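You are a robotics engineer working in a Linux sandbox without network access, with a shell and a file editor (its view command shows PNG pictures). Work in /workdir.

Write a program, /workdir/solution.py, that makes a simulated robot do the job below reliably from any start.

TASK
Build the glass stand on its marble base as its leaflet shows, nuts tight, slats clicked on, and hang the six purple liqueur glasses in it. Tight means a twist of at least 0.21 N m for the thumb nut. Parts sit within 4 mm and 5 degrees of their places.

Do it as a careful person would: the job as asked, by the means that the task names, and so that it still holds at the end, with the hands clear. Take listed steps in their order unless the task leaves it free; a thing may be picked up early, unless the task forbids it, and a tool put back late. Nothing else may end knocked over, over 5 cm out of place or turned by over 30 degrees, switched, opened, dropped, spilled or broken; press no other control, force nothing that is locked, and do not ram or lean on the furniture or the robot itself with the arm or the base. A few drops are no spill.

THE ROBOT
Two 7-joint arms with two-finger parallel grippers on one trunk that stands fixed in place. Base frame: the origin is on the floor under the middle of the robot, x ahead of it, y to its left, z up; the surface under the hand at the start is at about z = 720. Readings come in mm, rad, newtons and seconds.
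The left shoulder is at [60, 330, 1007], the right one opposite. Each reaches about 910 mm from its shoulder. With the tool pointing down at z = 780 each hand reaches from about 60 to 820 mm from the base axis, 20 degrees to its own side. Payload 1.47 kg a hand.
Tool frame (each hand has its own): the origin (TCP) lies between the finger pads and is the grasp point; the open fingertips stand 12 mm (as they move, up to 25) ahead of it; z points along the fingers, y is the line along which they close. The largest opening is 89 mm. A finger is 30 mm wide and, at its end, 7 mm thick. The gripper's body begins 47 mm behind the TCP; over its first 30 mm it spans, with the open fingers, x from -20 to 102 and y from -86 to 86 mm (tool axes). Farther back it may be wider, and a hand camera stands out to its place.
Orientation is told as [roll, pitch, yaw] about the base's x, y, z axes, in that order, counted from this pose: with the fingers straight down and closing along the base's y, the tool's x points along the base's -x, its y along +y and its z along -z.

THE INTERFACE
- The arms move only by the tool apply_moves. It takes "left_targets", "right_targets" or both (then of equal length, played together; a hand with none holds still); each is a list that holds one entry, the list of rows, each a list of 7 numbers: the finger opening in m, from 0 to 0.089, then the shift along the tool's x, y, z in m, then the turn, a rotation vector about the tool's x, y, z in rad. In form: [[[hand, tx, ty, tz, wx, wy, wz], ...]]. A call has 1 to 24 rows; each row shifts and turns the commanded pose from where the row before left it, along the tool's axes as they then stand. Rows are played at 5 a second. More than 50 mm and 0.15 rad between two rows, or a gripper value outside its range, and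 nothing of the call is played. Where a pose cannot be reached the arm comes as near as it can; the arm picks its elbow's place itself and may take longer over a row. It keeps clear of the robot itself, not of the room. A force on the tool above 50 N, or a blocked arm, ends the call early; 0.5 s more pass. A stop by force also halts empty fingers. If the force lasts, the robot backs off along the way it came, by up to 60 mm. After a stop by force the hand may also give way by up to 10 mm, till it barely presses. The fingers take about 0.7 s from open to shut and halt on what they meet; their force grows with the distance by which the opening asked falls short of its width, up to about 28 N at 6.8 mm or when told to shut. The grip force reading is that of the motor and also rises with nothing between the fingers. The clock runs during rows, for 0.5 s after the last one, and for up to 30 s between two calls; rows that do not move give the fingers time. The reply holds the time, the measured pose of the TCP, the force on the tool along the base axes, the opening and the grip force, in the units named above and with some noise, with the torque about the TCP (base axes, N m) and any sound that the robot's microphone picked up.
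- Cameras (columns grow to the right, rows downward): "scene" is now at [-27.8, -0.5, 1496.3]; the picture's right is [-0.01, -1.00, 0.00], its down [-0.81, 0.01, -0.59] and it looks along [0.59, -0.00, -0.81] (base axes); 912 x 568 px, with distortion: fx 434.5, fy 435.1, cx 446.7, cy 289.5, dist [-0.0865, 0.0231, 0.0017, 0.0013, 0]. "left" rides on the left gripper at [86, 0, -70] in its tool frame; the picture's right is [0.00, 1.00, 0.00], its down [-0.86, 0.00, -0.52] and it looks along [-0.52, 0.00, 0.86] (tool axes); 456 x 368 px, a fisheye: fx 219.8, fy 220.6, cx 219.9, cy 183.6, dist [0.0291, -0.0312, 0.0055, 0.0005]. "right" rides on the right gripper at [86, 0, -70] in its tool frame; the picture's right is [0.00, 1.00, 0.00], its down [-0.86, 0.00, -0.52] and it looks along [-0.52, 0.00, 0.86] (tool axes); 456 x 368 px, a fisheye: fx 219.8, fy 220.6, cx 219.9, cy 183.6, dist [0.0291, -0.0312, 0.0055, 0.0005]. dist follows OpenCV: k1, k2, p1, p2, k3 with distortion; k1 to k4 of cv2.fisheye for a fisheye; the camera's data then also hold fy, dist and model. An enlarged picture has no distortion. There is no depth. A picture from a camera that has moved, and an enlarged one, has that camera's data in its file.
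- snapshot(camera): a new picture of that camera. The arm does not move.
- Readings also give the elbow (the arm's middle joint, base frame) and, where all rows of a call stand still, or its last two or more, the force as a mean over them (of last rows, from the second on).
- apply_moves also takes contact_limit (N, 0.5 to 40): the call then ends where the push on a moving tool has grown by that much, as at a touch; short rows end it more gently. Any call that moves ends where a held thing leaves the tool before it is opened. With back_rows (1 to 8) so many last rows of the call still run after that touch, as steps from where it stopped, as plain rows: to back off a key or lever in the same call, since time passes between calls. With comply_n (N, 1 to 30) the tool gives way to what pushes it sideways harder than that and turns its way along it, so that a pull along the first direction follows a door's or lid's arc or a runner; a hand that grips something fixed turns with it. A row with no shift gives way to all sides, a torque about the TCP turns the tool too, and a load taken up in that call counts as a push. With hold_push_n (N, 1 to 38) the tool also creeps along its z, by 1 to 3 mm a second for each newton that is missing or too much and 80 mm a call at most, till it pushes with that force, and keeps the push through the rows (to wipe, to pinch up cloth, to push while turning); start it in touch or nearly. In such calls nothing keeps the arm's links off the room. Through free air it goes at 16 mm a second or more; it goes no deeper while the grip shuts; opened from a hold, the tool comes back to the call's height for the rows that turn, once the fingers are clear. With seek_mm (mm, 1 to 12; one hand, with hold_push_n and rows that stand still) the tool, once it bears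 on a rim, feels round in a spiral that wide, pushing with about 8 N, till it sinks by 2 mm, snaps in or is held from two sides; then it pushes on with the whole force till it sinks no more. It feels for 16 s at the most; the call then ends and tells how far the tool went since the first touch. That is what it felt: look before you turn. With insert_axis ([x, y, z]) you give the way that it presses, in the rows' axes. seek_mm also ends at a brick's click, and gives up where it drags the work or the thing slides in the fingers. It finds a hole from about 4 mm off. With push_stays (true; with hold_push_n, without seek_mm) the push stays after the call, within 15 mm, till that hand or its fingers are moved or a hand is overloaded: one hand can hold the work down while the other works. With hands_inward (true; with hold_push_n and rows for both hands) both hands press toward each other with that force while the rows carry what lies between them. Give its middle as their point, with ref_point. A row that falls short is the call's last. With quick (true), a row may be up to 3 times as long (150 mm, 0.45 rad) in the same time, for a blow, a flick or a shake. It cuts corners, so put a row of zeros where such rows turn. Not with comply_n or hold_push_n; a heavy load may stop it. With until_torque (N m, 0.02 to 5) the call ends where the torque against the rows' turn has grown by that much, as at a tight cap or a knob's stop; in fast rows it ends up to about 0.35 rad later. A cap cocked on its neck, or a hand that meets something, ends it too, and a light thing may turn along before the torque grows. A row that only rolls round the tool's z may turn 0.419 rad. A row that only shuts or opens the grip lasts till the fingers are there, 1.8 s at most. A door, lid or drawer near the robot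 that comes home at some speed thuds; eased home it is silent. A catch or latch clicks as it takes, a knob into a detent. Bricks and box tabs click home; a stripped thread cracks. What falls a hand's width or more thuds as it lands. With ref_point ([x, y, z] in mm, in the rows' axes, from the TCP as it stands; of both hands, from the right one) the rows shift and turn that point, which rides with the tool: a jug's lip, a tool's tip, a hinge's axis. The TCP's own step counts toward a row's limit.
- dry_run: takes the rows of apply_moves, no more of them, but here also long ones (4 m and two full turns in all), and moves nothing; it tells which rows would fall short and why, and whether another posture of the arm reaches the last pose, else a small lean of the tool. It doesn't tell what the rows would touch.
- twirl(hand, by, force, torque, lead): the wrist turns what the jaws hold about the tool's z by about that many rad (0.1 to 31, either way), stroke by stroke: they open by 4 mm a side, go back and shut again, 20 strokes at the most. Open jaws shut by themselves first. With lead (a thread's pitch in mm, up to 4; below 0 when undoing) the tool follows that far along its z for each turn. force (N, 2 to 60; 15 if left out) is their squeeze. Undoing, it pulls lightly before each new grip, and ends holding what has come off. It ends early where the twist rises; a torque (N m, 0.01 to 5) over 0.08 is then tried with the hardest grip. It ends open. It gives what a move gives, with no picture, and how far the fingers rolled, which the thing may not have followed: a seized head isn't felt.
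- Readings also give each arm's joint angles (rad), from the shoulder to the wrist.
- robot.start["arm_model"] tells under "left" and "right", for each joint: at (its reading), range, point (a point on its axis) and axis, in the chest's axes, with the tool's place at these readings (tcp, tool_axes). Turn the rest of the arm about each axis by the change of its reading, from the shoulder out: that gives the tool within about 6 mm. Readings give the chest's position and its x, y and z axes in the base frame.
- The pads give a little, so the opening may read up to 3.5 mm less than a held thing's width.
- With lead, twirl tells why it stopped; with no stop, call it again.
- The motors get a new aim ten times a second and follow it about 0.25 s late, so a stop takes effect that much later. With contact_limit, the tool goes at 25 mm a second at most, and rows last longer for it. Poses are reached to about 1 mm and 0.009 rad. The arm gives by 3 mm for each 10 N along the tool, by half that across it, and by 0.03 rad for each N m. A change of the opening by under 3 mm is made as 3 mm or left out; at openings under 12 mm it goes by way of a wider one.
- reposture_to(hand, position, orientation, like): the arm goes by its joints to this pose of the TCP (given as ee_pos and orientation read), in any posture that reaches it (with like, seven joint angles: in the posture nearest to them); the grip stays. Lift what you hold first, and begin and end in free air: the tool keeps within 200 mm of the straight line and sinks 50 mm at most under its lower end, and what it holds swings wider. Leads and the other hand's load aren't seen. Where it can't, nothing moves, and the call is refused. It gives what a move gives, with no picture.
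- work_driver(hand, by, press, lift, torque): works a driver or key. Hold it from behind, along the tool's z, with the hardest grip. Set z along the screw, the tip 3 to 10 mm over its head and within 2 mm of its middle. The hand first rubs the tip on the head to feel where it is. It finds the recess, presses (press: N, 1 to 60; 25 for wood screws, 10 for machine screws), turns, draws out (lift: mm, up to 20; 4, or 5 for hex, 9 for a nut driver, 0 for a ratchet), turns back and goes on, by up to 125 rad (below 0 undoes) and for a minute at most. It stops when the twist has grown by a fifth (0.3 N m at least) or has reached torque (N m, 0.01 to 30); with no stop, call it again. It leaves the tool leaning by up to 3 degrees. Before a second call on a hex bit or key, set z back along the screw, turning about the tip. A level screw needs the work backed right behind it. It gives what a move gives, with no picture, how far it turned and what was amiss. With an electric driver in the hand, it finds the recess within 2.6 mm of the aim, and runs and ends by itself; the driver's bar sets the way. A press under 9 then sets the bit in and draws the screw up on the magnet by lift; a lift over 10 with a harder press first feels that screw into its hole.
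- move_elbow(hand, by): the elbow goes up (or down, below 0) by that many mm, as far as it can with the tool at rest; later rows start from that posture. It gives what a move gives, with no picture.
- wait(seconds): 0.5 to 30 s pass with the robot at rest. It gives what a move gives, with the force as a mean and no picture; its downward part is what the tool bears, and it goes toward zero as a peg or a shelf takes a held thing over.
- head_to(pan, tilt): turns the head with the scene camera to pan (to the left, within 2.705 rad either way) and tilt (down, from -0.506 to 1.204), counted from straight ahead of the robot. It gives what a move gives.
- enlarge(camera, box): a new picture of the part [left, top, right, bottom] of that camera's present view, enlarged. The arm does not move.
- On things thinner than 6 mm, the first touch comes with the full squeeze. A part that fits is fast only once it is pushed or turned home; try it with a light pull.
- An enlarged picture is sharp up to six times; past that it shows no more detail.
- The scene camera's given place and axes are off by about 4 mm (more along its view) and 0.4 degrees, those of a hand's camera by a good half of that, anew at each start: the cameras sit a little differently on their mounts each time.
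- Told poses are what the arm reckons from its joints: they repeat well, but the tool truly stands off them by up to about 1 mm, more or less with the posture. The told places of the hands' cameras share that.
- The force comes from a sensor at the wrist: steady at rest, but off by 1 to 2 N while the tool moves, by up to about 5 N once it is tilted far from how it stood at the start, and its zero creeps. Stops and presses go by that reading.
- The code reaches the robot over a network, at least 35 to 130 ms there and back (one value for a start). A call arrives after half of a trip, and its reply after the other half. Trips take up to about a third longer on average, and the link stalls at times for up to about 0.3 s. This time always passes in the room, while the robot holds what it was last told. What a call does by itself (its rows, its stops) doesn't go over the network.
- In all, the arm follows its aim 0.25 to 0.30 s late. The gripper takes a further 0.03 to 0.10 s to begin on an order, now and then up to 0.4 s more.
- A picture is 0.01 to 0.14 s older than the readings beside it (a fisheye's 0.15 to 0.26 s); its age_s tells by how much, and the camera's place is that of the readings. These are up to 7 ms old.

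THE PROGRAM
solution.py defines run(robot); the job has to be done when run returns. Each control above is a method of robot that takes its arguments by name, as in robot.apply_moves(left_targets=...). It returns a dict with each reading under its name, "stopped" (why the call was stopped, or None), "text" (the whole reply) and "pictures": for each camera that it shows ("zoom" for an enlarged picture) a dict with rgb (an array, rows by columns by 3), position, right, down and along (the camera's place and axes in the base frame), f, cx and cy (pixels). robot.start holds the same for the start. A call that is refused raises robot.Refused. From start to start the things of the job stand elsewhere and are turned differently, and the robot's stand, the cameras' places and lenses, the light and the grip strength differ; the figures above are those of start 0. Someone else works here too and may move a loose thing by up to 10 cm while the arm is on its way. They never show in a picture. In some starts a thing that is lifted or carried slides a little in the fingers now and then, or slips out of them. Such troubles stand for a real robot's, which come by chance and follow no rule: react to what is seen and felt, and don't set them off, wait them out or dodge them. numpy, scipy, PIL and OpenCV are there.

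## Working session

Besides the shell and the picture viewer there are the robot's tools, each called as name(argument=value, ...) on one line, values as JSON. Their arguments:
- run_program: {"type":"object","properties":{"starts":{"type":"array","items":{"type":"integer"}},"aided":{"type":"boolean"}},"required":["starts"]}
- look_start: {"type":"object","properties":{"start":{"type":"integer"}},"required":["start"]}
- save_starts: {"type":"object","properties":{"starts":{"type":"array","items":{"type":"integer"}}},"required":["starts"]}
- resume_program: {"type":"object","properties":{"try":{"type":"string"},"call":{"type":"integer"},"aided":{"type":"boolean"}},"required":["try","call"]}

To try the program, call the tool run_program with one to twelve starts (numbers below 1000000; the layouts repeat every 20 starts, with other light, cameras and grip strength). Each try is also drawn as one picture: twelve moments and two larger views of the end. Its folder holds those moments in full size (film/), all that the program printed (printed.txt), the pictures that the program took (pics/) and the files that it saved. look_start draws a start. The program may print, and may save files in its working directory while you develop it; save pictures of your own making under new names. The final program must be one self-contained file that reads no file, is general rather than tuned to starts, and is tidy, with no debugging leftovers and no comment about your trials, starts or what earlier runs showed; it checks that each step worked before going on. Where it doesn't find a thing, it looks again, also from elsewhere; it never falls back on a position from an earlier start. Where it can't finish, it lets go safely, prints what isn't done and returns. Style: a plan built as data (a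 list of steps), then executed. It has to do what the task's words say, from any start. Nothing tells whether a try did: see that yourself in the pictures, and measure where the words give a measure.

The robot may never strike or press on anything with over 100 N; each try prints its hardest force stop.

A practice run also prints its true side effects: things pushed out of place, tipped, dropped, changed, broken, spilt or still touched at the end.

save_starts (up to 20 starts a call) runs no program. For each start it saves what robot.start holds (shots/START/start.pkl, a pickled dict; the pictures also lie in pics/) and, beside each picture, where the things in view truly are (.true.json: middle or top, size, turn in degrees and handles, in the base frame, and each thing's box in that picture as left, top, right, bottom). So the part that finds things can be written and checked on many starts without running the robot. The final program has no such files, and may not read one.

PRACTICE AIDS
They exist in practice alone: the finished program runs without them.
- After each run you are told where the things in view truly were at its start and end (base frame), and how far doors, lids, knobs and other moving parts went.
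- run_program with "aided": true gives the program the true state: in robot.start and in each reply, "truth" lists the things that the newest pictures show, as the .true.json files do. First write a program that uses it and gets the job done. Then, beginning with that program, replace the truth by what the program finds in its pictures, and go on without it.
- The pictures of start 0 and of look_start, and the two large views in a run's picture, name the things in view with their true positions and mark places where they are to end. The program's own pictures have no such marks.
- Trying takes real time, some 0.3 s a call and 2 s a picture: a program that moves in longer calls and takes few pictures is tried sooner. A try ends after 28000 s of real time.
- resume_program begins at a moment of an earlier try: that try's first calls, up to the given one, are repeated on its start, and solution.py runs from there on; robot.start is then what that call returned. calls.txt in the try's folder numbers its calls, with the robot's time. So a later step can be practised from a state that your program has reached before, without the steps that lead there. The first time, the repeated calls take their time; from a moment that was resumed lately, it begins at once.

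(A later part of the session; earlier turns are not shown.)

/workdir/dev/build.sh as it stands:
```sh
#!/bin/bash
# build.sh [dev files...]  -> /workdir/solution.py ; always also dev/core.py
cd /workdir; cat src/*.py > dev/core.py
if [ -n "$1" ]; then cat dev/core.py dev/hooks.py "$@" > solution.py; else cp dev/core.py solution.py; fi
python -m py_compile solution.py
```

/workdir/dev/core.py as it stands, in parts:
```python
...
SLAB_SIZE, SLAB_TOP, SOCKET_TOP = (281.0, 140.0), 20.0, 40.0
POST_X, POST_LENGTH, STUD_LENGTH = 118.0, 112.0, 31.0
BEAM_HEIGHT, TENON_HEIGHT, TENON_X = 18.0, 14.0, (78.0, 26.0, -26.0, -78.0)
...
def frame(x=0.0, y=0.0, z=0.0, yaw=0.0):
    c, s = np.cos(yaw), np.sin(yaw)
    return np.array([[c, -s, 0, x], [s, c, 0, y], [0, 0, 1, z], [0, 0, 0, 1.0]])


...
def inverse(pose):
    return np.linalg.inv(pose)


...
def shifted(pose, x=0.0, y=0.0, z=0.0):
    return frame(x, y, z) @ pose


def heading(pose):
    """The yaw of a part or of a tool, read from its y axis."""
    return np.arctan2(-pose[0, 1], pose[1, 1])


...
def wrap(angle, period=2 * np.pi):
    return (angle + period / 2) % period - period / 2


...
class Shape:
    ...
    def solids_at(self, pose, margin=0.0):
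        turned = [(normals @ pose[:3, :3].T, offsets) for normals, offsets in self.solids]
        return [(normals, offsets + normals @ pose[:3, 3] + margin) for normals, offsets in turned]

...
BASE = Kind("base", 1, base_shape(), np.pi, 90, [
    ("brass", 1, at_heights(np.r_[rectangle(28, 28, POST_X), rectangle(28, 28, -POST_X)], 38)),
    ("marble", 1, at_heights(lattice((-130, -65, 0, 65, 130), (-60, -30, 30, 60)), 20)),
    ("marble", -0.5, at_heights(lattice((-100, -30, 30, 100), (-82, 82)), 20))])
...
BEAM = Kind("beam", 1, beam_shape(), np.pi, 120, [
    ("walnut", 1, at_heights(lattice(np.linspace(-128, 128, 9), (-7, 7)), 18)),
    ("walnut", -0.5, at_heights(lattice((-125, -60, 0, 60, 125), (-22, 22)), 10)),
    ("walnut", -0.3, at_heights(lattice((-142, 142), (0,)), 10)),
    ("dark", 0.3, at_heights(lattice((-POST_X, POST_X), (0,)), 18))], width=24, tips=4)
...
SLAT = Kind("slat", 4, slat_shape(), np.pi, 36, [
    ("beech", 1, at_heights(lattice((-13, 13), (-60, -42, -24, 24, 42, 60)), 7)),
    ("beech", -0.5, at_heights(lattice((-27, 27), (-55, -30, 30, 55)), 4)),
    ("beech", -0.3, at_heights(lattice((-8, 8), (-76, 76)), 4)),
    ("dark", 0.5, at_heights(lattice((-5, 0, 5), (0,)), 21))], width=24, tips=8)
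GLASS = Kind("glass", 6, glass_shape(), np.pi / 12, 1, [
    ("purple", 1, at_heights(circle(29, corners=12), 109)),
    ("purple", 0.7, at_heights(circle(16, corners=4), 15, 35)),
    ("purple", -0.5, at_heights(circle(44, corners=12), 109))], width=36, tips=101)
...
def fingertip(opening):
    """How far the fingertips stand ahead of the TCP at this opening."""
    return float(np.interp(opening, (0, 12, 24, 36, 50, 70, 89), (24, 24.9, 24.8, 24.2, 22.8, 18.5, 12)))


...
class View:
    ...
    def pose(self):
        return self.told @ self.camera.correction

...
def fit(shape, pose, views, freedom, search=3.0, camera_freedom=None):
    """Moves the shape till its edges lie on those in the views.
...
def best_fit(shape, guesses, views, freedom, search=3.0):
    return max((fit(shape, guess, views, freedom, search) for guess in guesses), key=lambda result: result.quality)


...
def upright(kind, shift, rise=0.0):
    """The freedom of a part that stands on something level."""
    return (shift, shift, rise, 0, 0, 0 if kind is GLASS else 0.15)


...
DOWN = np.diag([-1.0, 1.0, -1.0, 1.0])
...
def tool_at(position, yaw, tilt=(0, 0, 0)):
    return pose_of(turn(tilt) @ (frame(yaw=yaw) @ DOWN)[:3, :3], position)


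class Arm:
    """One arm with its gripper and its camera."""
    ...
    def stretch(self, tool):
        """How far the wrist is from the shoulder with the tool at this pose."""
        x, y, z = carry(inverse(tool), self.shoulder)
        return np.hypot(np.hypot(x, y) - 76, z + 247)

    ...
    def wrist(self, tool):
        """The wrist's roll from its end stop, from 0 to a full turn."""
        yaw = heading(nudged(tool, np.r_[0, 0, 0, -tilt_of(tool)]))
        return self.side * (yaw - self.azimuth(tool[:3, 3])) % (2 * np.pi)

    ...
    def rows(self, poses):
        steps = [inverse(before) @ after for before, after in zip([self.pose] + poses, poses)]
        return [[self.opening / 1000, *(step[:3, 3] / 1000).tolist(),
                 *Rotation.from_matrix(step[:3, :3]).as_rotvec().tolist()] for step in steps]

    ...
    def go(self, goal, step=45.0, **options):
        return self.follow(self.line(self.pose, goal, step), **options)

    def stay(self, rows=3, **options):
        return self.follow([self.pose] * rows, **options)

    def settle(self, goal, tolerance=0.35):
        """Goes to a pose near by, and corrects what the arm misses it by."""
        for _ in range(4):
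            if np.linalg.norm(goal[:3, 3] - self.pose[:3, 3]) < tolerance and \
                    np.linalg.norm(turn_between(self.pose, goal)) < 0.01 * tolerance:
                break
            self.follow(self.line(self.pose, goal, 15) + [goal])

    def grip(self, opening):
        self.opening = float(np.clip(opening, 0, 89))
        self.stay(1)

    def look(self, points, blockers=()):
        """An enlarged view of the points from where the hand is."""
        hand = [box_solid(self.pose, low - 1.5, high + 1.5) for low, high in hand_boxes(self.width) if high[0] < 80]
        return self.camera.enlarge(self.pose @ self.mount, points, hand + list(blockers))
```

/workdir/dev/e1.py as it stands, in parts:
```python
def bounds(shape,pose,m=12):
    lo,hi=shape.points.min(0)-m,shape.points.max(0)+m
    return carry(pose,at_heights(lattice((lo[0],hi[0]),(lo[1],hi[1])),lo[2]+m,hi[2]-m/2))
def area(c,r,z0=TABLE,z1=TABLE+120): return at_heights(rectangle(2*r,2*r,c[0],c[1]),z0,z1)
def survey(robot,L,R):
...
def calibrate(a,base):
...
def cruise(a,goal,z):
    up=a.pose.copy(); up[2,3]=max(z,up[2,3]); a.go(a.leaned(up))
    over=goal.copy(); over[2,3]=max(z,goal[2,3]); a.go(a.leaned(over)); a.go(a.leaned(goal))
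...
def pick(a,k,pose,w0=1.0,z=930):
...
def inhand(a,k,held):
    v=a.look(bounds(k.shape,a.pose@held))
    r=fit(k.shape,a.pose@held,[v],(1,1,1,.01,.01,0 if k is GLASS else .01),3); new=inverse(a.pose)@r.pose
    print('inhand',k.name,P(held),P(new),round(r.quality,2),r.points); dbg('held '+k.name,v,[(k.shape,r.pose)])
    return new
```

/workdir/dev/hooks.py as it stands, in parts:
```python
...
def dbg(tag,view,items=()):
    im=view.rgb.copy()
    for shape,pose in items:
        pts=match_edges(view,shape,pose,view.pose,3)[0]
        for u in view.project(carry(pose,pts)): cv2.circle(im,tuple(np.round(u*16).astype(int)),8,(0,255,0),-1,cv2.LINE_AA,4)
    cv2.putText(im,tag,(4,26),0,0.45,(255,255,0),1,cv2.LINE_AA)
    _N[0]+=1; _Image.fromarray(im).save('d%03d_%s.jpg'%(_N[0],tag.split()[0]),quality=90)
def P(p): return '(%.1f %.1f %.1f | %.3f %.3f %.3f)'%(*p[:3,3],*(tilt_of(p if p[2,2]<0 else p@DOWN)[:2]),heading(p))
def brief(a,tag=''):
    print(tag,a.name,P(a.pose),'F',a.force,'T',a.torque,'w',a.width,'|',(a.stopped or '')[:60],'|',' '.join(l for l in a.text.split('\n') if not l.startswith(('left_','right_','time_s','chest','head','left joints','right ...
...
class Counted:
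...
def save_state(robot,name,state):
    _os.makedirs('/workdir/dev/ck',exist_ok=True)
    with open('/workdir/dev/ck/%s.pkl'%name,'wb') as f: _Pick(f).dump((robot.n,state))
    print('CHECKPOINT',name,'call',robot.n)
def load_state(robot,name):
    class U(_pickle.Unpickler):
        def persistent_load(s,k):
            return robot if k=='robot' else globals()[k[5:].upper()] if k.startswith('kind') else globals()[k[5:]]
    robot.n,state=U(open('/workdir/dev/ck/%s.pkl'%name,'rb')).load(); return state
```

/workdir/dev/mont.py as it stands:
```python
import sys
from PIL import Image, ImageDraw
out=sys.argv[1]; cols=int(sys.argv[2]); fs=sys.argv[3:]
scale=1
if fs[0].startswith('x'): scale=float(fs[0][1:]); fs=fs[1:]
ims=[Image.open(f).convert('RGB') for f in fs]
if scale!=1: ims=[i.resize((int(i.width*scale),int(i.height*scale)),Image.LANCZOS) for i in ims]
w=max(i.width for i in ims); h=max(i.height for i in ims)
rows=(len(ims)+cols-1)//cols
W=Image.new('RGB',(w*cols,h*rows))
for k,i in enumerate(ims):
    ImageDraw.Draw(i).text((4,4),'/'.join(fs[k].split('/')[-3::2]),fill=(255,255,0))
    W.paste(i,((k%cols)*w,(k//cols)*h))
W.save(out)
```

```bash
cd /workdir; cat runs/014_start8/printed.txt | cut -c1-200 | head -14; tail -14 runs/014_start8/calls.txt; python dev/mont.py view/a.png 4 $(ls runs/014_start8/d0*.jpg | tail -12)
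```

```text
close nut (292.7 235.1 720.0 | 0.000 0.000 0.482) (290.2 235.4 720.0 | 0.000 0.000 0.952) 0.9719731411753307
down left (290.8 235.3 750.4 | -0.004 0.000 0.426) F [0.  0.2 0.3] T [-0.03  0.01  0.  ] w 37.3 |  | 
grip left (289.6 234.9 750.6 | -0.005 -0.000 0.426) F [0.1 0.  0.3] T [-0.01  0.02 -0.01] w 28.7 |  | 
lift left (289.9 235.7 775.2 | -0.004 0.000 0.426) F [ 0.2 -0.1 -0.3] T [0.01 0.03 0.  ] w 28.7 |  | 
inhand nut (-0.8 0.4 30.6 | -0.005 -0.002 -0.003) (-0.5 0.5 29.7 | -0.004 -0.005 -0.003) 0.98 115
inhand nut (-0.5 0.5 29.7 | -0.004 -0.005 -0.003) (-0.3 0.4 29.8 | -0.003 -0.005 -0.004) 1.0 114
stud (333.6 67.8 870.6 | 0.022 0.002 0.542) (332.3 68.4 870.6 | 0.022 0.002 0.542) 0.7155871671258897
over left (332.0 67.0 917.9 | 0.016 0.004 0.539) F [ 0.1  0.1 -0.2] T [-0.02  0.03  0.  ] w 28.7 |  | 
(332.4 67.3 900.3 | 0.017 0.005 0.539)
in left (332.7 67.7 908.0 | 0.016 0.001 0.539) F [-0.1  0.1  1.1] T [ 0.02 -0.02  0.  ] w 28.7 | stopped in row 8 (left hand): the force on the tool changed  | 
push left (332.9 67.3 908.0 | 0.021 0.002 0.539) F [-0.4 -0.5  4. ] T [-0.07  0.03 -0.01] w 28.7 |  | 
twirl left (331.3 65.7 906.4 | 0.028 -0.009 -1.204) F [0.2 0.2 0.5] T [-0.03  0.04  0.  ] w 43.9 |  | fingers rolled: 17.453 strokes: 7
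2]
right_mean force: [0.1, 0.11, 0.21]
171 205.0 s apply_moves
172 205.9 s apply_moves
173 206.9 s apply_moves
174 209.0 s apply_moves
175 210.6 s apply_moves
176 210.6 s enlarge
177 273.7 s twirl
178 273.7 s enlarge
179 336.0 s twirl
180 336.1 s enlarge
181 370.8 s twirl
182 370.8 s enlarge
183 381.9 s twirl
184 381.9 s enlarge
```

View /workdir/view/a.png

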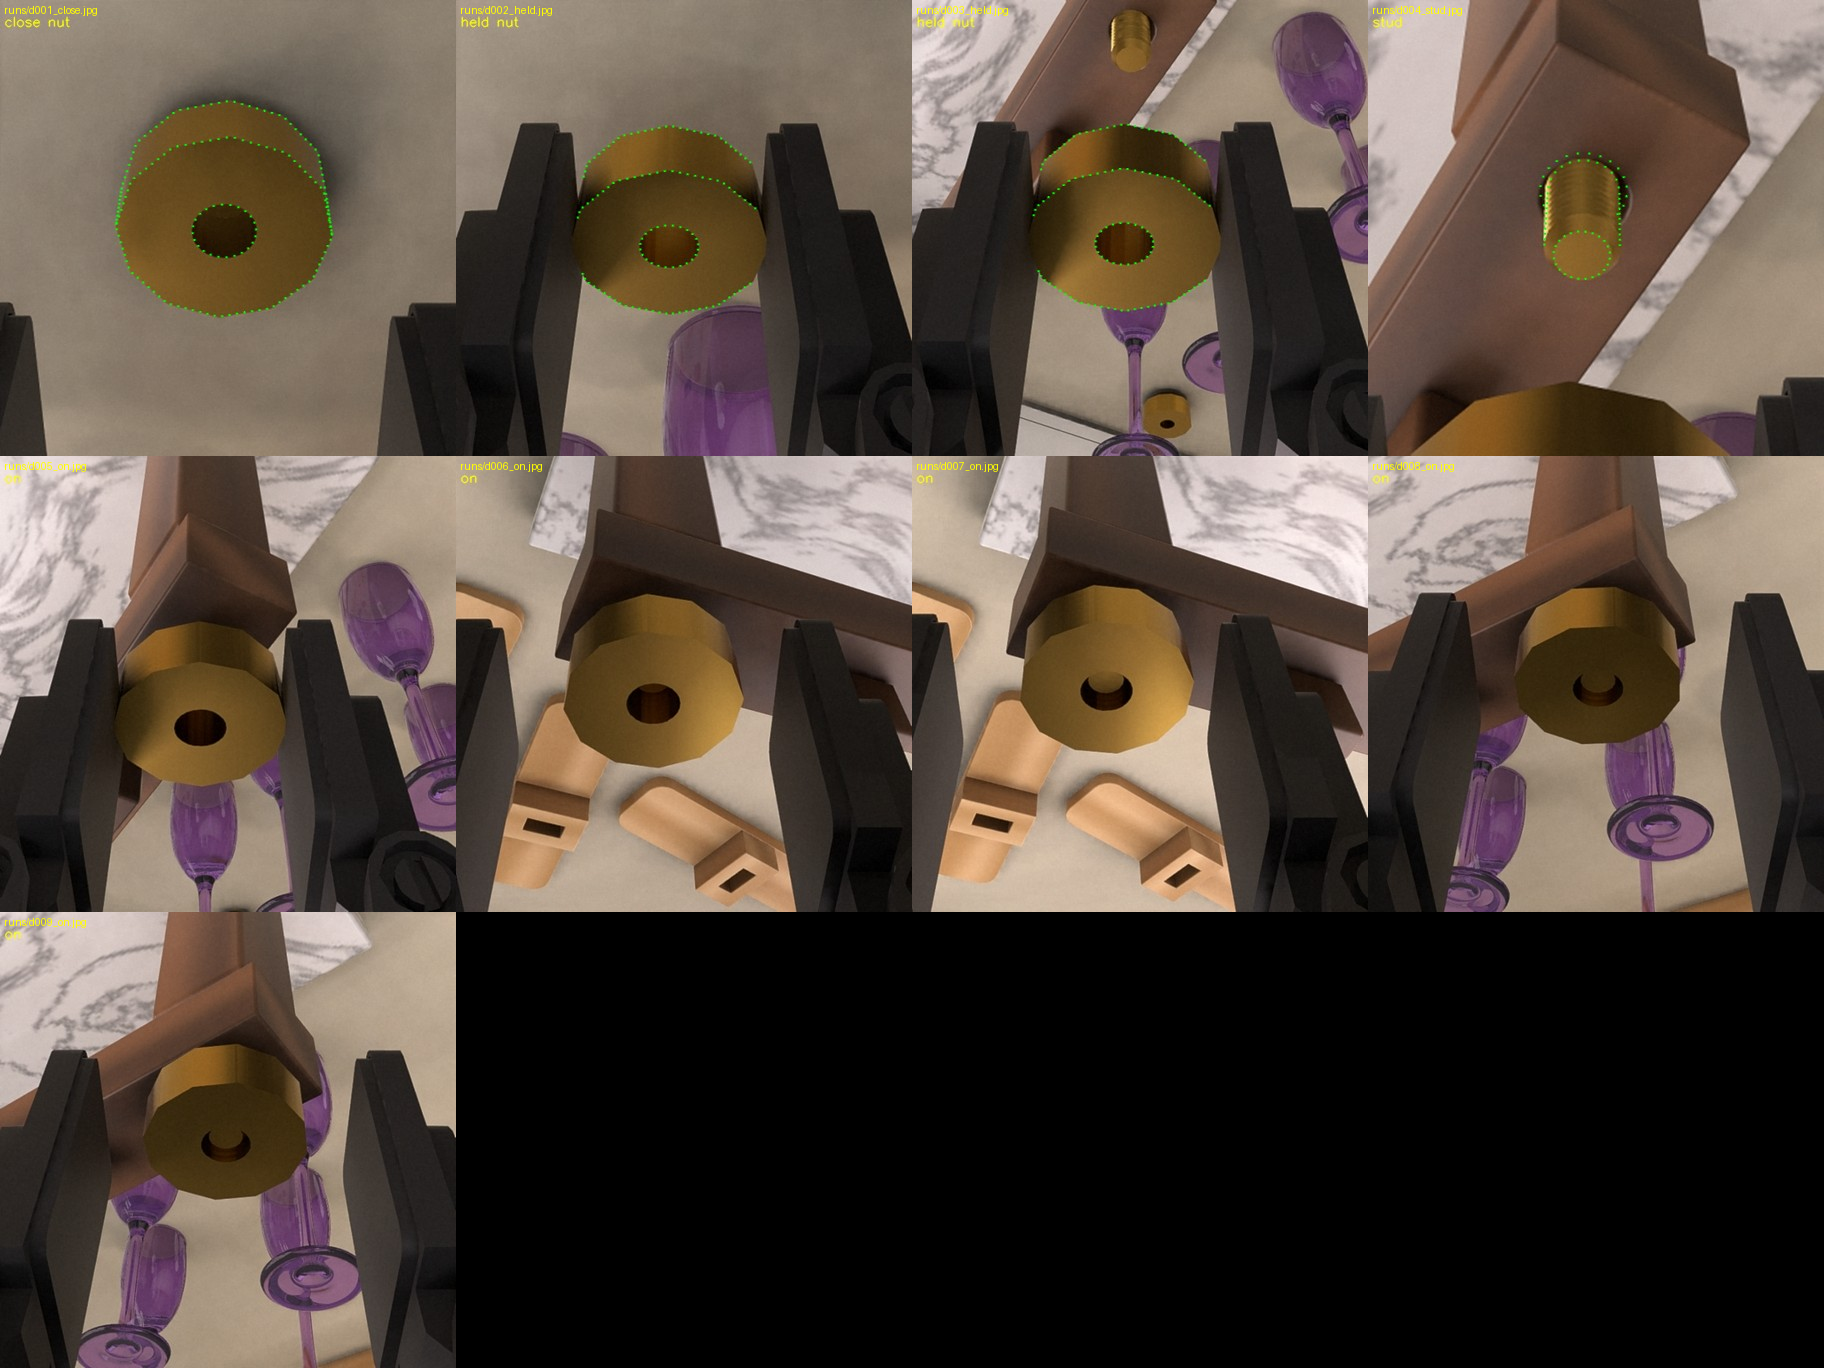

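```bash
cd /workdir; cat > dev/e3.py <<'EOF'
def do_slat(a,beam,x,slat):
    held=pick(a,SLAT,slat,1.5,930)
    T=beam@frame(x,0,BEAM_HEIGHT)
    T=min((T@frame(yaw=i*np.pi) for i in range(2)),key=lambda t:abs(a.wrist(t@inverse(held))-0.5))
    cruise(a,shifted(T@inverse(held),z=50),950); a.stay(2)
    held=inhand(a,SLAT,held)
    v=a.look(area(T[:3,3],30,870,885),SLAT.shape.solids_at(a.pose@held,2))
    r=fit(BEAM.shape,beam,[v],(2,2,0,0,0,0.005),3); print('beam',P(beam),P(r.pose),r.quality); dbg('tenon',v,[(BEAM.shape,r.pose)])
    T=r.pose@inverse(beam)@T
    a.settle(shifted(T@inverse(held),z=18)); brief(a,'over'); print(P(T@inverse(held)))
    a.go(shifted(T@inverse(held),z=-2),2,contact_limit=4); brief(a,'in')
    for f in (8,15,22,30,37):
        a.stay(5,hold_push_n=f); brief(a,'push %d'%f)
        if 'click' in a.text: break
    dbg('on',a.look(area(T[:3,3],35,870,900)))
    a.go(shifted(a.pose,z=2),1); brief(a,'ease')
    a.go(shifted(a.pose,z=3),1,contact_limit=4); brief(a,'tug')
    a.grip(40); a.go(shifted(a.pose,z=60)); a.stay(2)
    v=a.look(bounds(SLAT.shape,T)); r=fit(SLAT.shape,T,[v],(1.5,1.5,1.5,.03,.03,.03),3); print('placed',P(T),P(r.pose),r.quality); dbg('placed',v,[(SLAT.shape,r.pose)])
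def run(robot):
    robot=Counted(robot)
    L,R,base,base2,beam,parts=load_state(robot,'beam')
    beam=frame(*beam[:2,3],852,heading(beam))
    for x,s in zip((26,-26),parts[SLAT]): do_slat(R,beam,x,s)
    cruise(R,R.rest,1000)
    save_state(robot,'slats',(L,R,base,base2,beam,parts))
    a=L; g=parts[GLASS][0]@frame(yaw=0.0)
    held=pick(a,GLASS,g,1.0,930)
    T=beam@frame(0,48,BEAM_HEIGHT+7+3-110)
    T=min((T@frame(yaw=i*np.pi/12) for i in range(24)),key=lambda t:abs(wrap(heading(t@inverse(held))-heading(beam)-np.pi/2)))
    tool=T@inverse(held); out=beam[:3,1]
    cruise(a,shifted(tool,*(out*50)[:2],12),1000); a.stay(2); held=inhand(a,GLASS,held)
    dbg('entry',a.look(area(T[:3,3],70,800,900)))
    a.go(shifted(tool,0,0,12),5,contact_limit=3); brief(a,'slid'); dbg('slid',a.look(area(T[:3,3],40,860,900)))
    a.go(shifted(tool,0,0,-3),1,contact_limit=2); brief(a,'lowered'); print(P(tool)); dbg('low',a.look(area(T[:3,3],30,860,900)))
    a.grip(46); dbg('open',a.look(area(T[:3,3],30,860,900))); brief(a,'open')
    a.go(shifted(a.pose,z=60)); a.stay(2)
    v=a.look(bounds(GLASS.shape,T)); r=fit(GLASS.shape,T,[v],(1.5,1.5,1.5,.01,.01,0),3); print('placed',P(T),P(r.pose),r.quality); dbg('placed',v,[(GLASS.shape,r.pose)])
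EOF
dev/build.sh dev/e1.py dev/e2.py dev/e3.py
```

```text
(no output)
```

resume_program(try="013_start8", call=144)

```text
start 8: the program ran to its end; ended at 307 s after 116 calls; force stops 0; side effects: none; picture: runs/015_start8/film.png
truly, at the start (base frame, mm): 
truly, at the end (base frame, mm): 
000 0.007 -0.006) (0.0 -0.3 32.2 | -0.003 0.009 -0.008) 0.94 539
beam (451.6 70.4 852.0 | 0.000 0.000 0.019) (452.0 70.5 852.0 | 0.000 0.000 0.019) 0.698502996221239
over right (425.5 70.2 920.1 | -0.004 -0.010 0.012) F [ 0.2  0.1 -0.2] T [-0.02  0.03  0.  ] w 24.1 |  | 
(425.7 70.4 902.2 | -0.003 -0.009 0.011)
in right (425.8 70.6 904.1 | -0.003 -0.007 0.012) F [-0.2 -0.3  1.2] T [0.   0.05 0.  ] w 24.1 | stopped in row 10 (right hand): the force on the tool change | 
push 8 right (426.3 70.9 903.7 | -0.002 -0.007 0.012) F [-1.7 -0.8  8.2] T [-0.05  0.2   0.01] w 24.1 |  | 
push 15 right (426.2 71.5 902.8 | -0.002 -0.007 0.012) F [-2.4 -2.3 14.2] T [-0.18  0.29 -0.01] w 24.1 |  | heard: snap
push 22 right (426.5 71.7 902.7 | -0.002 -0.009 0.012) F [-4.4 -3.5 21.5] T [-0.29  0.37 -0.02] w 24.1 |  | 
push 30 right (427.2 72.9 902.7 | -0.002 -0.009 0.012) F [-6.4 -5.3 29.4] T [-0.46  0.52 -0.05] w 24.1 |  | 
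push 37 right (427.2 73.7 902.8 | -0.002 -0.011 0.012) F [-7.8 -6.5 36.5] T [-0.6   0.61 -0.06] w 24.1 |  | 
ease right (427.6 73.7 902.9 | -0.002 -0.011 0.012) F [-7.5 -5.5 35.2] T [-0.6   0.58 -0.04] w 24.1 |  | 
tug right (427.2 73.3 902.8 | -0.002 -0.011 0.012) F [-6.4 -4.5 29.7] T [-0.49  0.5  -0.04] w 24.1 |  | 
placed (426.0 70.0 870.0 | 0.000 0.000 0.019) (425.7 70.1 870.0 | 0.004 0.005 0.021) 0.96674562577929
CHECKPOINT slats call 226
close glass (460.1 185.4 720.0 | 0.000 0.000 0.524) (457.2 185.6 720.0 | 0.000 0.000 0.524) 0.6052857657282729
down left (457.6 185.8 845.5 | 0.001 0.005 0.525) F [0.2 0.5 1.2] T [-0.04  0.02  0.01] w 45.2 |  | 
grip left (456.8 185.6 845.1 | 0.000 0.000 0.522) F [0.2 0.2 0.7] T [-0.03  0.05  0.  ] w 35.6 |  | 
lift left (456.8 186.1 870.0 | 0.000 0.000 0.522) F [0.4 0.3 0.3] T [-0.05  0.06 -0.01] w 35.6 |  | 
inhand glass (-0.4 -0.2 125.1 | 0.000 0.000 -0.002) (-1.0 -0.3 125.9 | 0.004 0.002 -0.002) 0.66 241
inhand glass (-1.0 -0.3 125.9 | 0.004 0.002 -0.002) (-0.8 -0.4 126.1 | 0.006 0.004 -0.002) 0.59 241
slid left (450.3 116.8 907.6 | 0.002 0.002 1.583) F [0.2 0.  0.3] T [ 0.    0.04 -0.01] w 35.6 |  | 
lowered left (451.3 117.2 900.9 | -0.000 0.010 1.592) F [-0.1  0.7  1.4] T [-0.04  0.01  0.01] w 35.6 | stopped in row 10 (left hand): the force on the tool changed | 
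(451.0 117.2 895.9 | 0.002 0.004 1.588)
open left (450.2 117.0 900.7 | -0.000 0.010 1.592) F [0.3 0.  0.6] T [-0.01  0.05  0.  ] w 45.9 |  | 
placed (450.7 118.4 770.0 | 0.000 0.000 1.590) (451.0 117.8 769.7 | 0.001 -0.006 1.590) 0.6175933850389955
```

```bash
cd /workdir; cat runs/015_start8/printed.txt | cut -c1-200 ; python dev/mont.py view/a.png 5 x0.85 $(ls runs/015_start8/d0*.jpg)
```

```text
close slat (472.4 -157.3 720.0 | 0.000 0.000 -1.900) (469.3 -157.4 720.0 | 0.000 0.000 -1.897) 0.9639426224317938
down right (469.4 -157.2 752.7 | 0.004 -0.004 -1.899) F [-0.1 -0.2  0.1] T [ 0.02 -0.02  0.  ] w 33.3 |  | 
grip right (468.8 -156.9 752.8 | -0.004 -0.004 -1.899) F [ 0.2 -0.1  0.2] T [ 0.02 -0.01  0.01] w 24.1 |  | 
lift right (468.6 -157.7 777.4 | -0.004 -0.006 -1.899) F [ 0.  -0.3 -0.1] T [ 0.03 -0.01  0.  ] w 24.1 |  | 
inhand slat (-0.3 0.5 32.8 | 0.005 0.002 -0.002) (0.3 -0.3 32.6 | 0.006 0.004 -0.003) 0.95 542
inhand slat (0.3 -0.3 32.6 | 0.006 0.004 -0.003) (0.4 -0.4 32.7 | 0.003 0.008 -0.005) 0.97 542
beam (451.6 70.4 852.0 | 0.000 0.000 0.019) (452.0 70.1 852.0 | 0.000 0.000 0.019) 0.8526423679387527
over right (478.0 70.8 920.7 | 0.000 -0.003 0.010) F [-0.1 -0.4 -0.6] T [ 0.05 -0.03  0.01] w 24.1 |  | 
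(478.1 70.9 902.7 | 0.003 -0.008 0.014)
in right (478.0 71.1 904.0 | 0.002 -0.003 0.012) F [-0.1 -0.2  0.6] T [0.03 0.02 0.01] w 24.1 | stopped in row 11 (right hand): the force on the tool change | 
push 8 right (478.2 71.4 903.8 | 0.003 -0.005 0.012) F [-1.1 -1.1  7.2] T [-0.04  0.1   0.01] w 24.1 |  | 
push 15 right (478.5 72.1 902.9 | 0.003 -0.005 0.012) F [-2.9 -2.8 14.4] T [-0.25  0.29  0.01] w 24.1 |  | heard: snap
push 22 right (478.9 73.0 902.8 | 0.004 -0.007 0.012) F [-4.7 -4.3 21.6] T [-0.38  0.4   0.03] w 24.1 |  | 
push 30 right (479.5 73.5 902.5 | 0.005 -0.008 0.014) F [-6.5 -5.6 29.8] T [-0.52  0.53  0.02] w 24.1 |  | 
push 37 right (479.7 74.1 902.9 | 0.005 -0.010 0.014) F [-8.4 -6.9 36.9] T [-0.63  0.65 -0.01] w 24.1 |  | 
ease right (479.7 74.4 902.9 | 0.005 -0.009 0.013) F [-7.2 -6.4 34.5] T [-0.62  0.6  -0.01] w 24.1 |  | 
tug right (479.4 74.0 902.9 | 0.007 -0.009 0.012) F [-6.7 -5.3 30.1] T [-0.51  0.52 -0.03] w 24.1 |  | 
placed (478.0 70.6 870.0 | 0.000 0.000 0.019) (477.6 70.8 870.2 | 0.004 0.006 0.021) 0.9665810258717606
close slat (604.9 -188.8 720.0 | 0.000 0.000 -0.399) (601.0 -189.1 720.0 | 0.000 0.000 -0.397) 0.9766043595357967
down right (600.7 -189.4 753.1 | 0.000 0.000 -0.403) F [ 0.3 -0.2  0.3] T [0.03 0.03 0.  ] w 32.7 |  | 
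grip right (601.2 -189.4 752.7 | 0.000 0.000 -0.395) F [-0.1 -0.1  0.4] T [ 0.   -0.02  0.  ] w 24.1 |  | 
lift right (600.7 -189.3 777.5 | -0.001 -0.002 -0.395) F [ 0.  -0.2  0. ] T [ 0.03 -0.01  0.  ] w 24.1 |  | 
inhand slat (0.3 0.2 32.7 | 0.000 0.000 0.002) (0.2 -0.4 32.5 | -0.000 0.007 -0.006) 0.94 541
inhand slat (0.2 -0.4 32.5 | -0.000 0.007 -0.006) (0.0 -0.3 32.2 | -0.003 0.009 -0.008) 0.94 539
beam (451.6 70.4 852.0 | 0.000 0.000 0.019) (452.0 70.5 852.0 | 0.000 0.000 0.019) 0.698502996221239
over right (425.5 70.2 920.1 | -0.004 -0.010 0.012) F [ 0.2  0.1 -0.2] T [-0.02  0.03  0.  ] w 24.1 |  | 
(425.7 70.4 902.2 | -0.003 -0.009 0.011)
in right (425.8 70.6 904.1 | -0.003 -0.007 0.012) F [-0.2 -0.3  1.2] T [0.   0.05 0.  ] w 24.1 | stopped in row 10 (right hand): the force on the tool change | 
push 8 right (426.3 70.9 903.7 | -0.002 -0.007 0.012) F [-1.7 -0.8  8.2] T [-0.05  0.2   0.01] w 24.1 |  | 
push 15 right (426.2 71.5 902.8 | -0.002 -0.007 0.012) F [-2.4 -2.3 14.2] T [-0.18  0.29 -0.01] w 24.1 |  | heard: snap
push 22 right (426.5 71.7 902.7 | -0.002 -0.009 0.012) F [-4.4 -3.5 21.5] T [-0.29  0.37 -0.02] w 24.1 |  | 
push 30 right (427.2 72.9 902.7 | -0.002 -0.009 0.012) F [-6.4 -5.3 29.4] T [-0.46  0.52 -0.05] w 24.1 |  | 
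push 37 right (427.2 73.7 902.8 | -0.002 -0.011 0.012) F [-7.8 -6.5 36.5] T [-0.6   0.61 -0.06] w 24.1 |  | 
ease right (427.6 73.7 902.9 | -0.002 -0.011 0.012) F [-7.5 -5.5 35.2] T [-0.6   0.58 -0.04] w 24.1 |  | 
tug right (427.2 73.3 902.8 | -0.002 -0.011 0.012) F [-6.4 -4.5 29.7] T [-0.49  0.5  -0.04] w 24.1 |  | 
placed (426.0 70.0 870.0 | 0.000 0.000 0.019) (425.7 70.1 870.0 | 0.004 0.005 0.021) 0.96674562577929
CHECKPOINT slats call 226
close glass (460.1 185.4 720.0 | 0.000 0.000 0.524) (457.2 185.6 720.0 | 0.000 0.000 0.524) 0.6052857657282729
down left (457.6 185.8 845.5 | 0.001 0.005 0.525) F [0.2 0.5 1.2] T [-0.04  0.02  0.01] w 45.2 |  | 
grip left (456.8 185.6 845.1 | 0.000 0.000 0.522) F [0.2 0.2 0.7] T [-0.03  0.05  0.  ] w 35.6 |  | 
lift left (456.8 186.1 870.0 | 0.000 0.000 0.522) F [0.4 0.3 0.3] T [-0.05  0.06 -0.01] w 35.6 |  | 
inhand glass (-0.4 -0.2 125.1 | 0.000 0.000 -0.002) (-1.0 -0.3 125.9 | 0.004 0.002 -0.002) 0.66 241
inhand glass (-1.0 -0.3 125.9 | 0.004 0.002 -0.002) (-0.8 -0.4 126.1 | 0.006 0.004 -0.002) 0.59 241
slid left (450.3 116.8 907.6 | 0.002 0.002 1.583) F [0.2 0.  0.3] T [ 0.    0.04 -0.01] w 35.6 |  | 
lowered left (451.3 117.2 900.9 | -0.000 0.010 1.592) F [-0.1  0.7  1.4] T [-0.04  0.01  0.01] w 35.6 | stopped in row 10 (left hand): the force on the tool changed | 
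(451.0 117.2 895.9 | 0.002 0.004 1.588)
open left (450.2 117.0 900.7 | -0.000 0.010 1.592) F [0.3 0.  0.6] T [-0.01  0.05  0.  ] w 45.9 |  | 
placed (450.7 118.4 770.0 | 0.000 0.000 1.590) (451.0 117.8 769.7 | 0.001 -0.006 1.590) 0.6175933850389955
```

View /workdir/view/a.png

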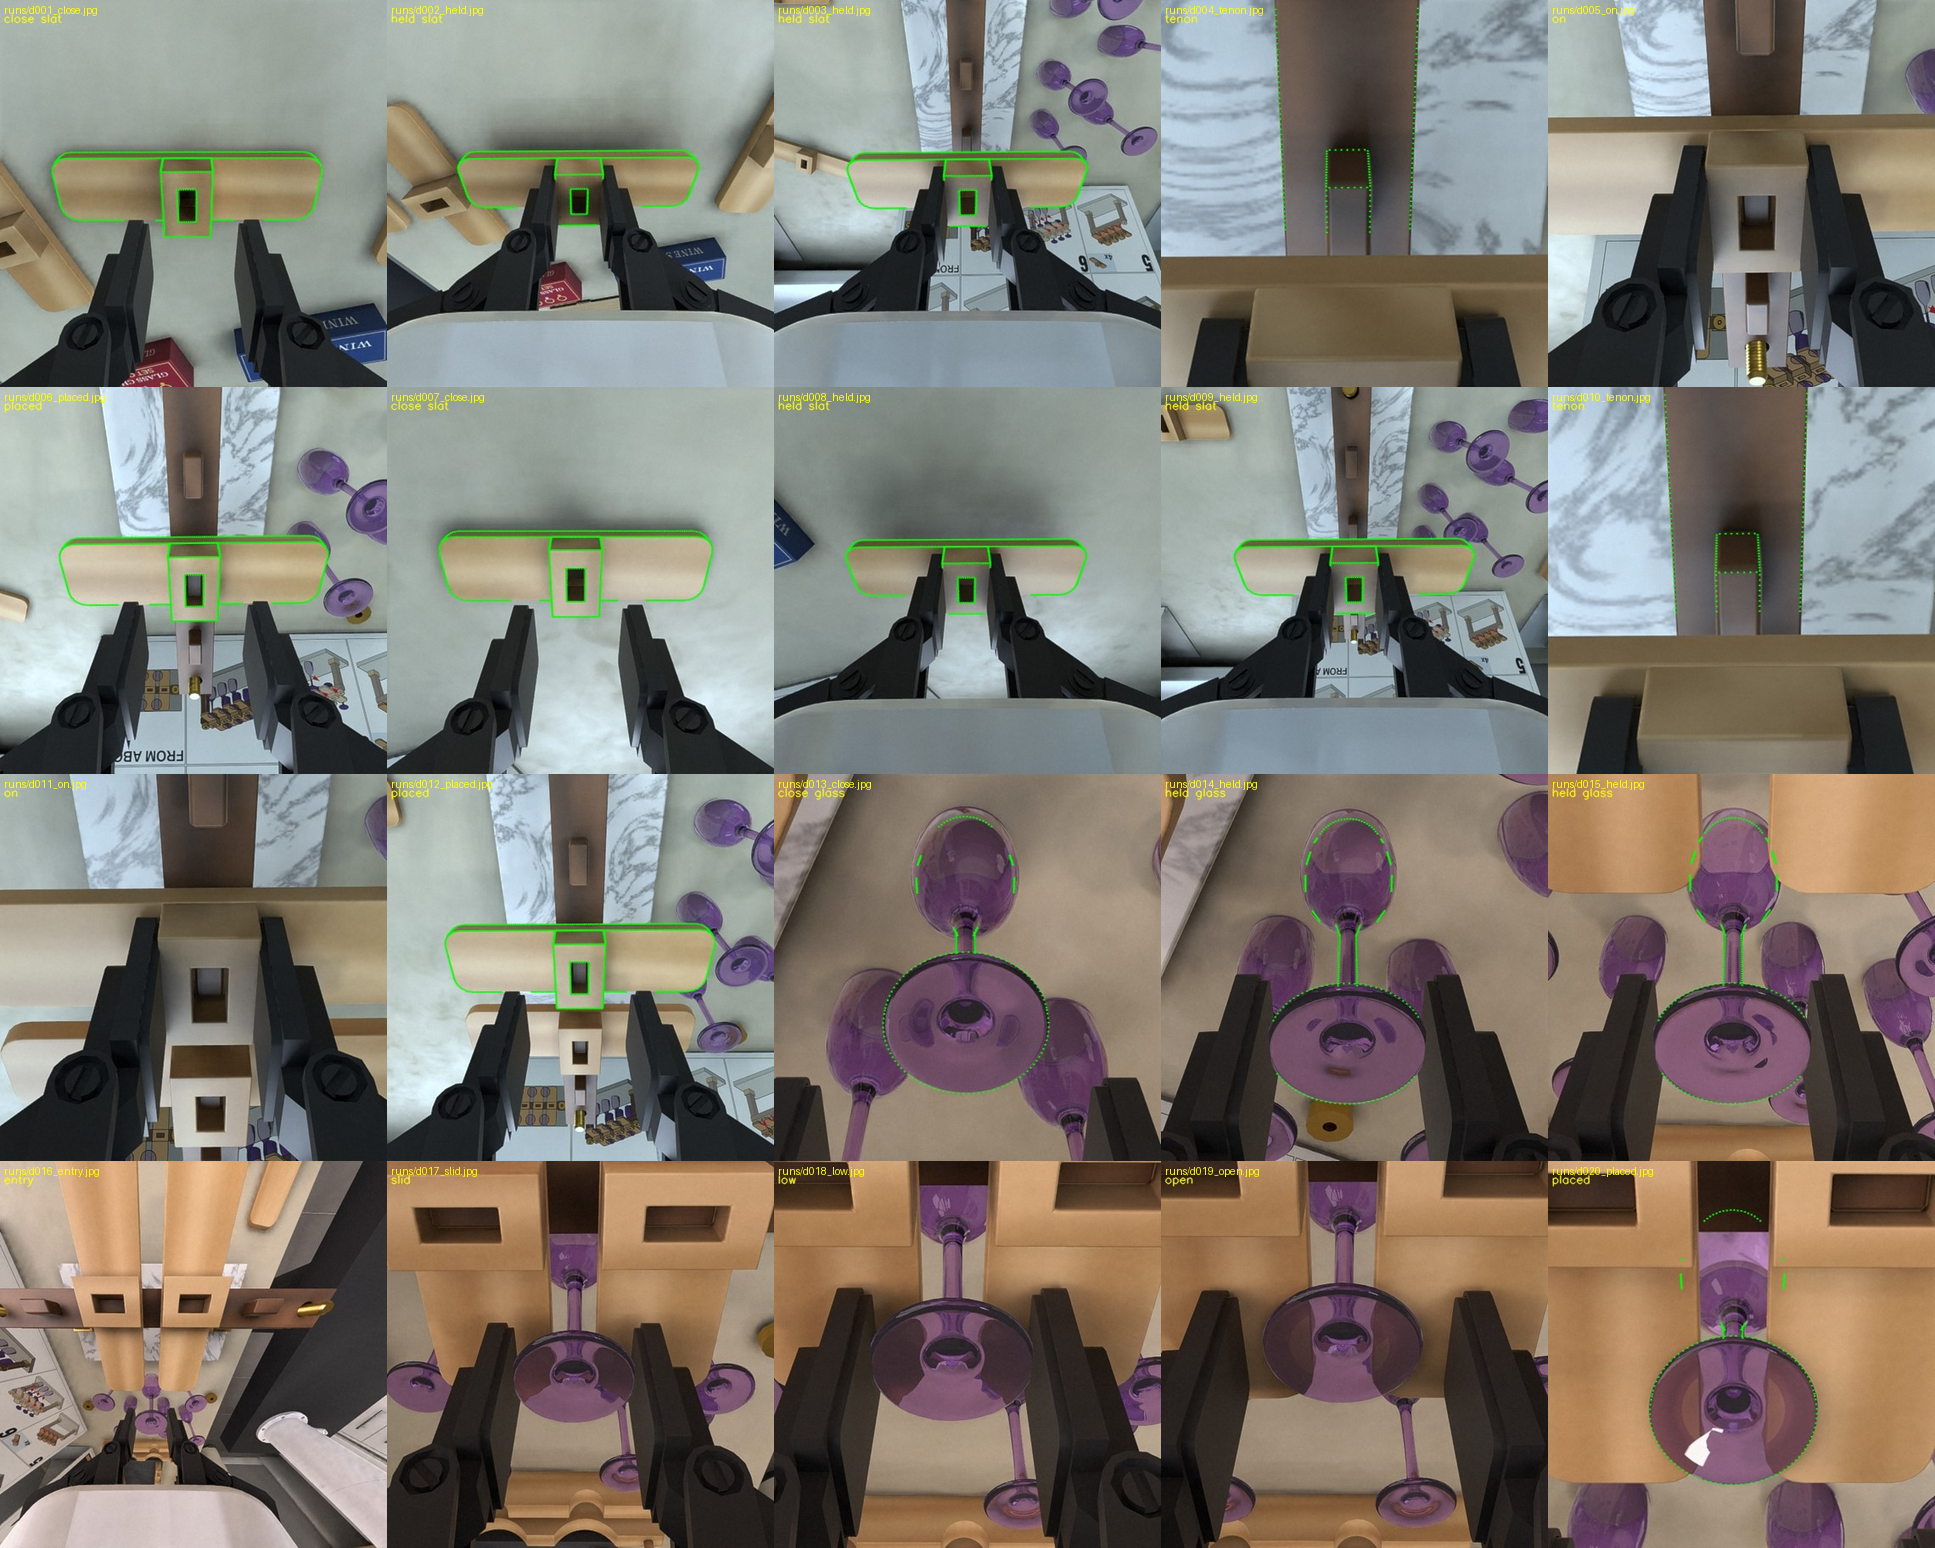

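```bash
cd /workdir
cat > dev/e3.py <<'EOF'
def run(robot):
    robot=Counted(robot)
    L,R=Arm(robot,'left'),Arm(robot,'right')
    base,parts=survey(robot,L,R)
    base=calibrate(L,base)
    a=L; a.grip(44)
    g=base@frame(-POST_X,0,SLAB_TOP+3+fingertip(32))@DOWN
    cruise(a,shifted(g,z=40),930); a.go(g,10,contact_limit=8); a.grip(20); brief(a,'grip')
    for i in range(7):
        a.go(shifted(a.pose,-10,0,0),3); brief(a,'pull')
    a.go(shifted(a.pose,1,0,0),3); a.grip(44); brief(a,'open'); a.go(shifted(a.pose,z=100)); a.stay(2)
    v=a.look(area(a.pose[:3,3],80,740,760)); r=best_fit(BASE.shape,[shifted(base,-d) for d in range(0,75,5)],[v],upright(BASE,5),5); print(P(base),P(r.pose),r.quality); dbg('after',v,[(BASE.shape,r.pose)])
    # reach probes
    for z in (880,910,930,960):
        for rr in range(680,730,5):
            p=np.r_[a.shoulder[:2]+rr*np.array([np.cos(-.4),np.sin(-.4)]),z]; t=tool_at(p,0.5)
            txt=robot.dry_run(left_targets=[a.rows([t])])['text']
            if 'every row' not in txt: print(z,rr,a.stretch(t),txt[:300]); break
EOF
dev/build.sh dev/e1.py dev/e2.py dev/e3.py
```

```text
(no output)
```

run_program(starts=[10])

```text
start 10: the program ran to its end; ended at 56 s after 65 calls; force stops 0; side effects: none; picture: runs/016_start10/film.png
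truly, at the start (base frame, mm): 
truly, at the end (base frame, mm): 
cal1 (626.3 -16.7 720.0 | 0.000 0.000 0.030) 0.40581890879818794 [ 2.66 -0.58 -2.74] [-3.24  0.39 -1.12]
cal2 (626.3 -16.7 720.0 | 0.000 0.000 0.029) 0.40834975222332687 [ 2.77 -0.68 -2.84] [-3.55  0.04 -1.37]
    (508.2 -20.2 720.0 | 0.000 0.000 0.030) 0.6160077105891447
    (508.4 -20.2 720.0 | 0.000 0.000 0.024) 0.2524302463100301
    (508.2 -19.7 720.0 | 0.000 0.000 0.020) 0.16833803778735576
    (508.3 -20.2 720.0 | 0.000 0.000 0.029) 0.5706741442502442
grip left (507.7 -20.1 767.0 | 0.002 0.000 0.028) F [ 0.1 -1.4 -0.3] T [ 0.12  0.   -0.04] w 31.9 |  | 
pull left (503.9 -17.8 767.3 | 0.000 -0.014 0.033) F [ 9.5 -2.6 -0.1] T [ 0.1  -0.23 -0.13] w 31.9 |  | 
pull left (495.3 -16.7 767.3 | 0.001 -0.014 0.035) F [ 9.9 -0.1 -0.1] T [ 0.27 -0.22 -0.08] w 31.9 |  | 
pull left (484.9 -16.7 767.2 | 0.001 -0.014 0.035) F [9.9 0.7 0.2] T [-0.26 -0.32 -0.19] w 31.9 |  | 
pull left (473.8 -16.8 767.3 | 0.000 -0.012 0.035) F [ 7.7  0.7 -0.2] T [ 0.33 -0.31  0.09] w 31.9 |  | 
pull left (463.6 -16.6 767.4 | 0.001 -0.014 0.033) F [10.3 -0.4 -0.6] T [-0.06 -0.34 -0.14] w 31.9 |  | 
pull left (454.0 -16.8 767.3 | 0.000 -0.012 0.035) F [ 8.4  0.9 -0.4] T [ 0.11 -0.3   0.02] w 31.9 |  | 
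pull left (443.8 -17.2 767.7 | 0.000 -0.012 0.035) F [ 9.   0.  -0.4] T [ 0.19 -0.24 -0.08] w 31.9 |  | 
open left (443.8 -17.2 767.7 | 0.002 -0.011 0.035) F [-0.3 -0.4 -0.4] T [ 0.07 -0.05 -0.01] w 43.7 |  | 
(626.3 -16.7 720.0 | 0.000 0.000 0.029) (566.0 -13.7 720.0 | 0.000 0.000 0.029) 0.5488164953668369
880 720 655.0847273444863 left hand would fall short: row 1 (row 1: the arm is stretched; short by 7.0 mm and 0.017 rad; no clear posture reaches the last pose from here; it does with the tool turned by [-0.07, -0.244, 0.0] rad about the base axes)
910 715 656.3695605373546 left hand would fall short: row 1 (row 1: the arm is stretched; short by 9.0 mm and 0.017 rad; no clear posture reaches the last pose from here; it does with the tool turned by [-0.07, -0.244, 0.0] rad about the base axes)
930 710 656.3962218050924 left hand would fall short: row 1 (row 1: the arm is stretched; short by 9.0 mm and 0.017 rad; no clear posture reaches the last pose from here; it does with the tool turned by [-0.07, -0.244, 0.0] rad about the base axes)
960 700 655.2678841512072 left hand would fall short: row 1 (row 1: the arm is stretched; short by 8.0 mm and 0.017 rad; no clear posture reaches the last pose from here; it does with the tool turned by [-0.227, -0.122, 0.0] rad about the base axes)
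```

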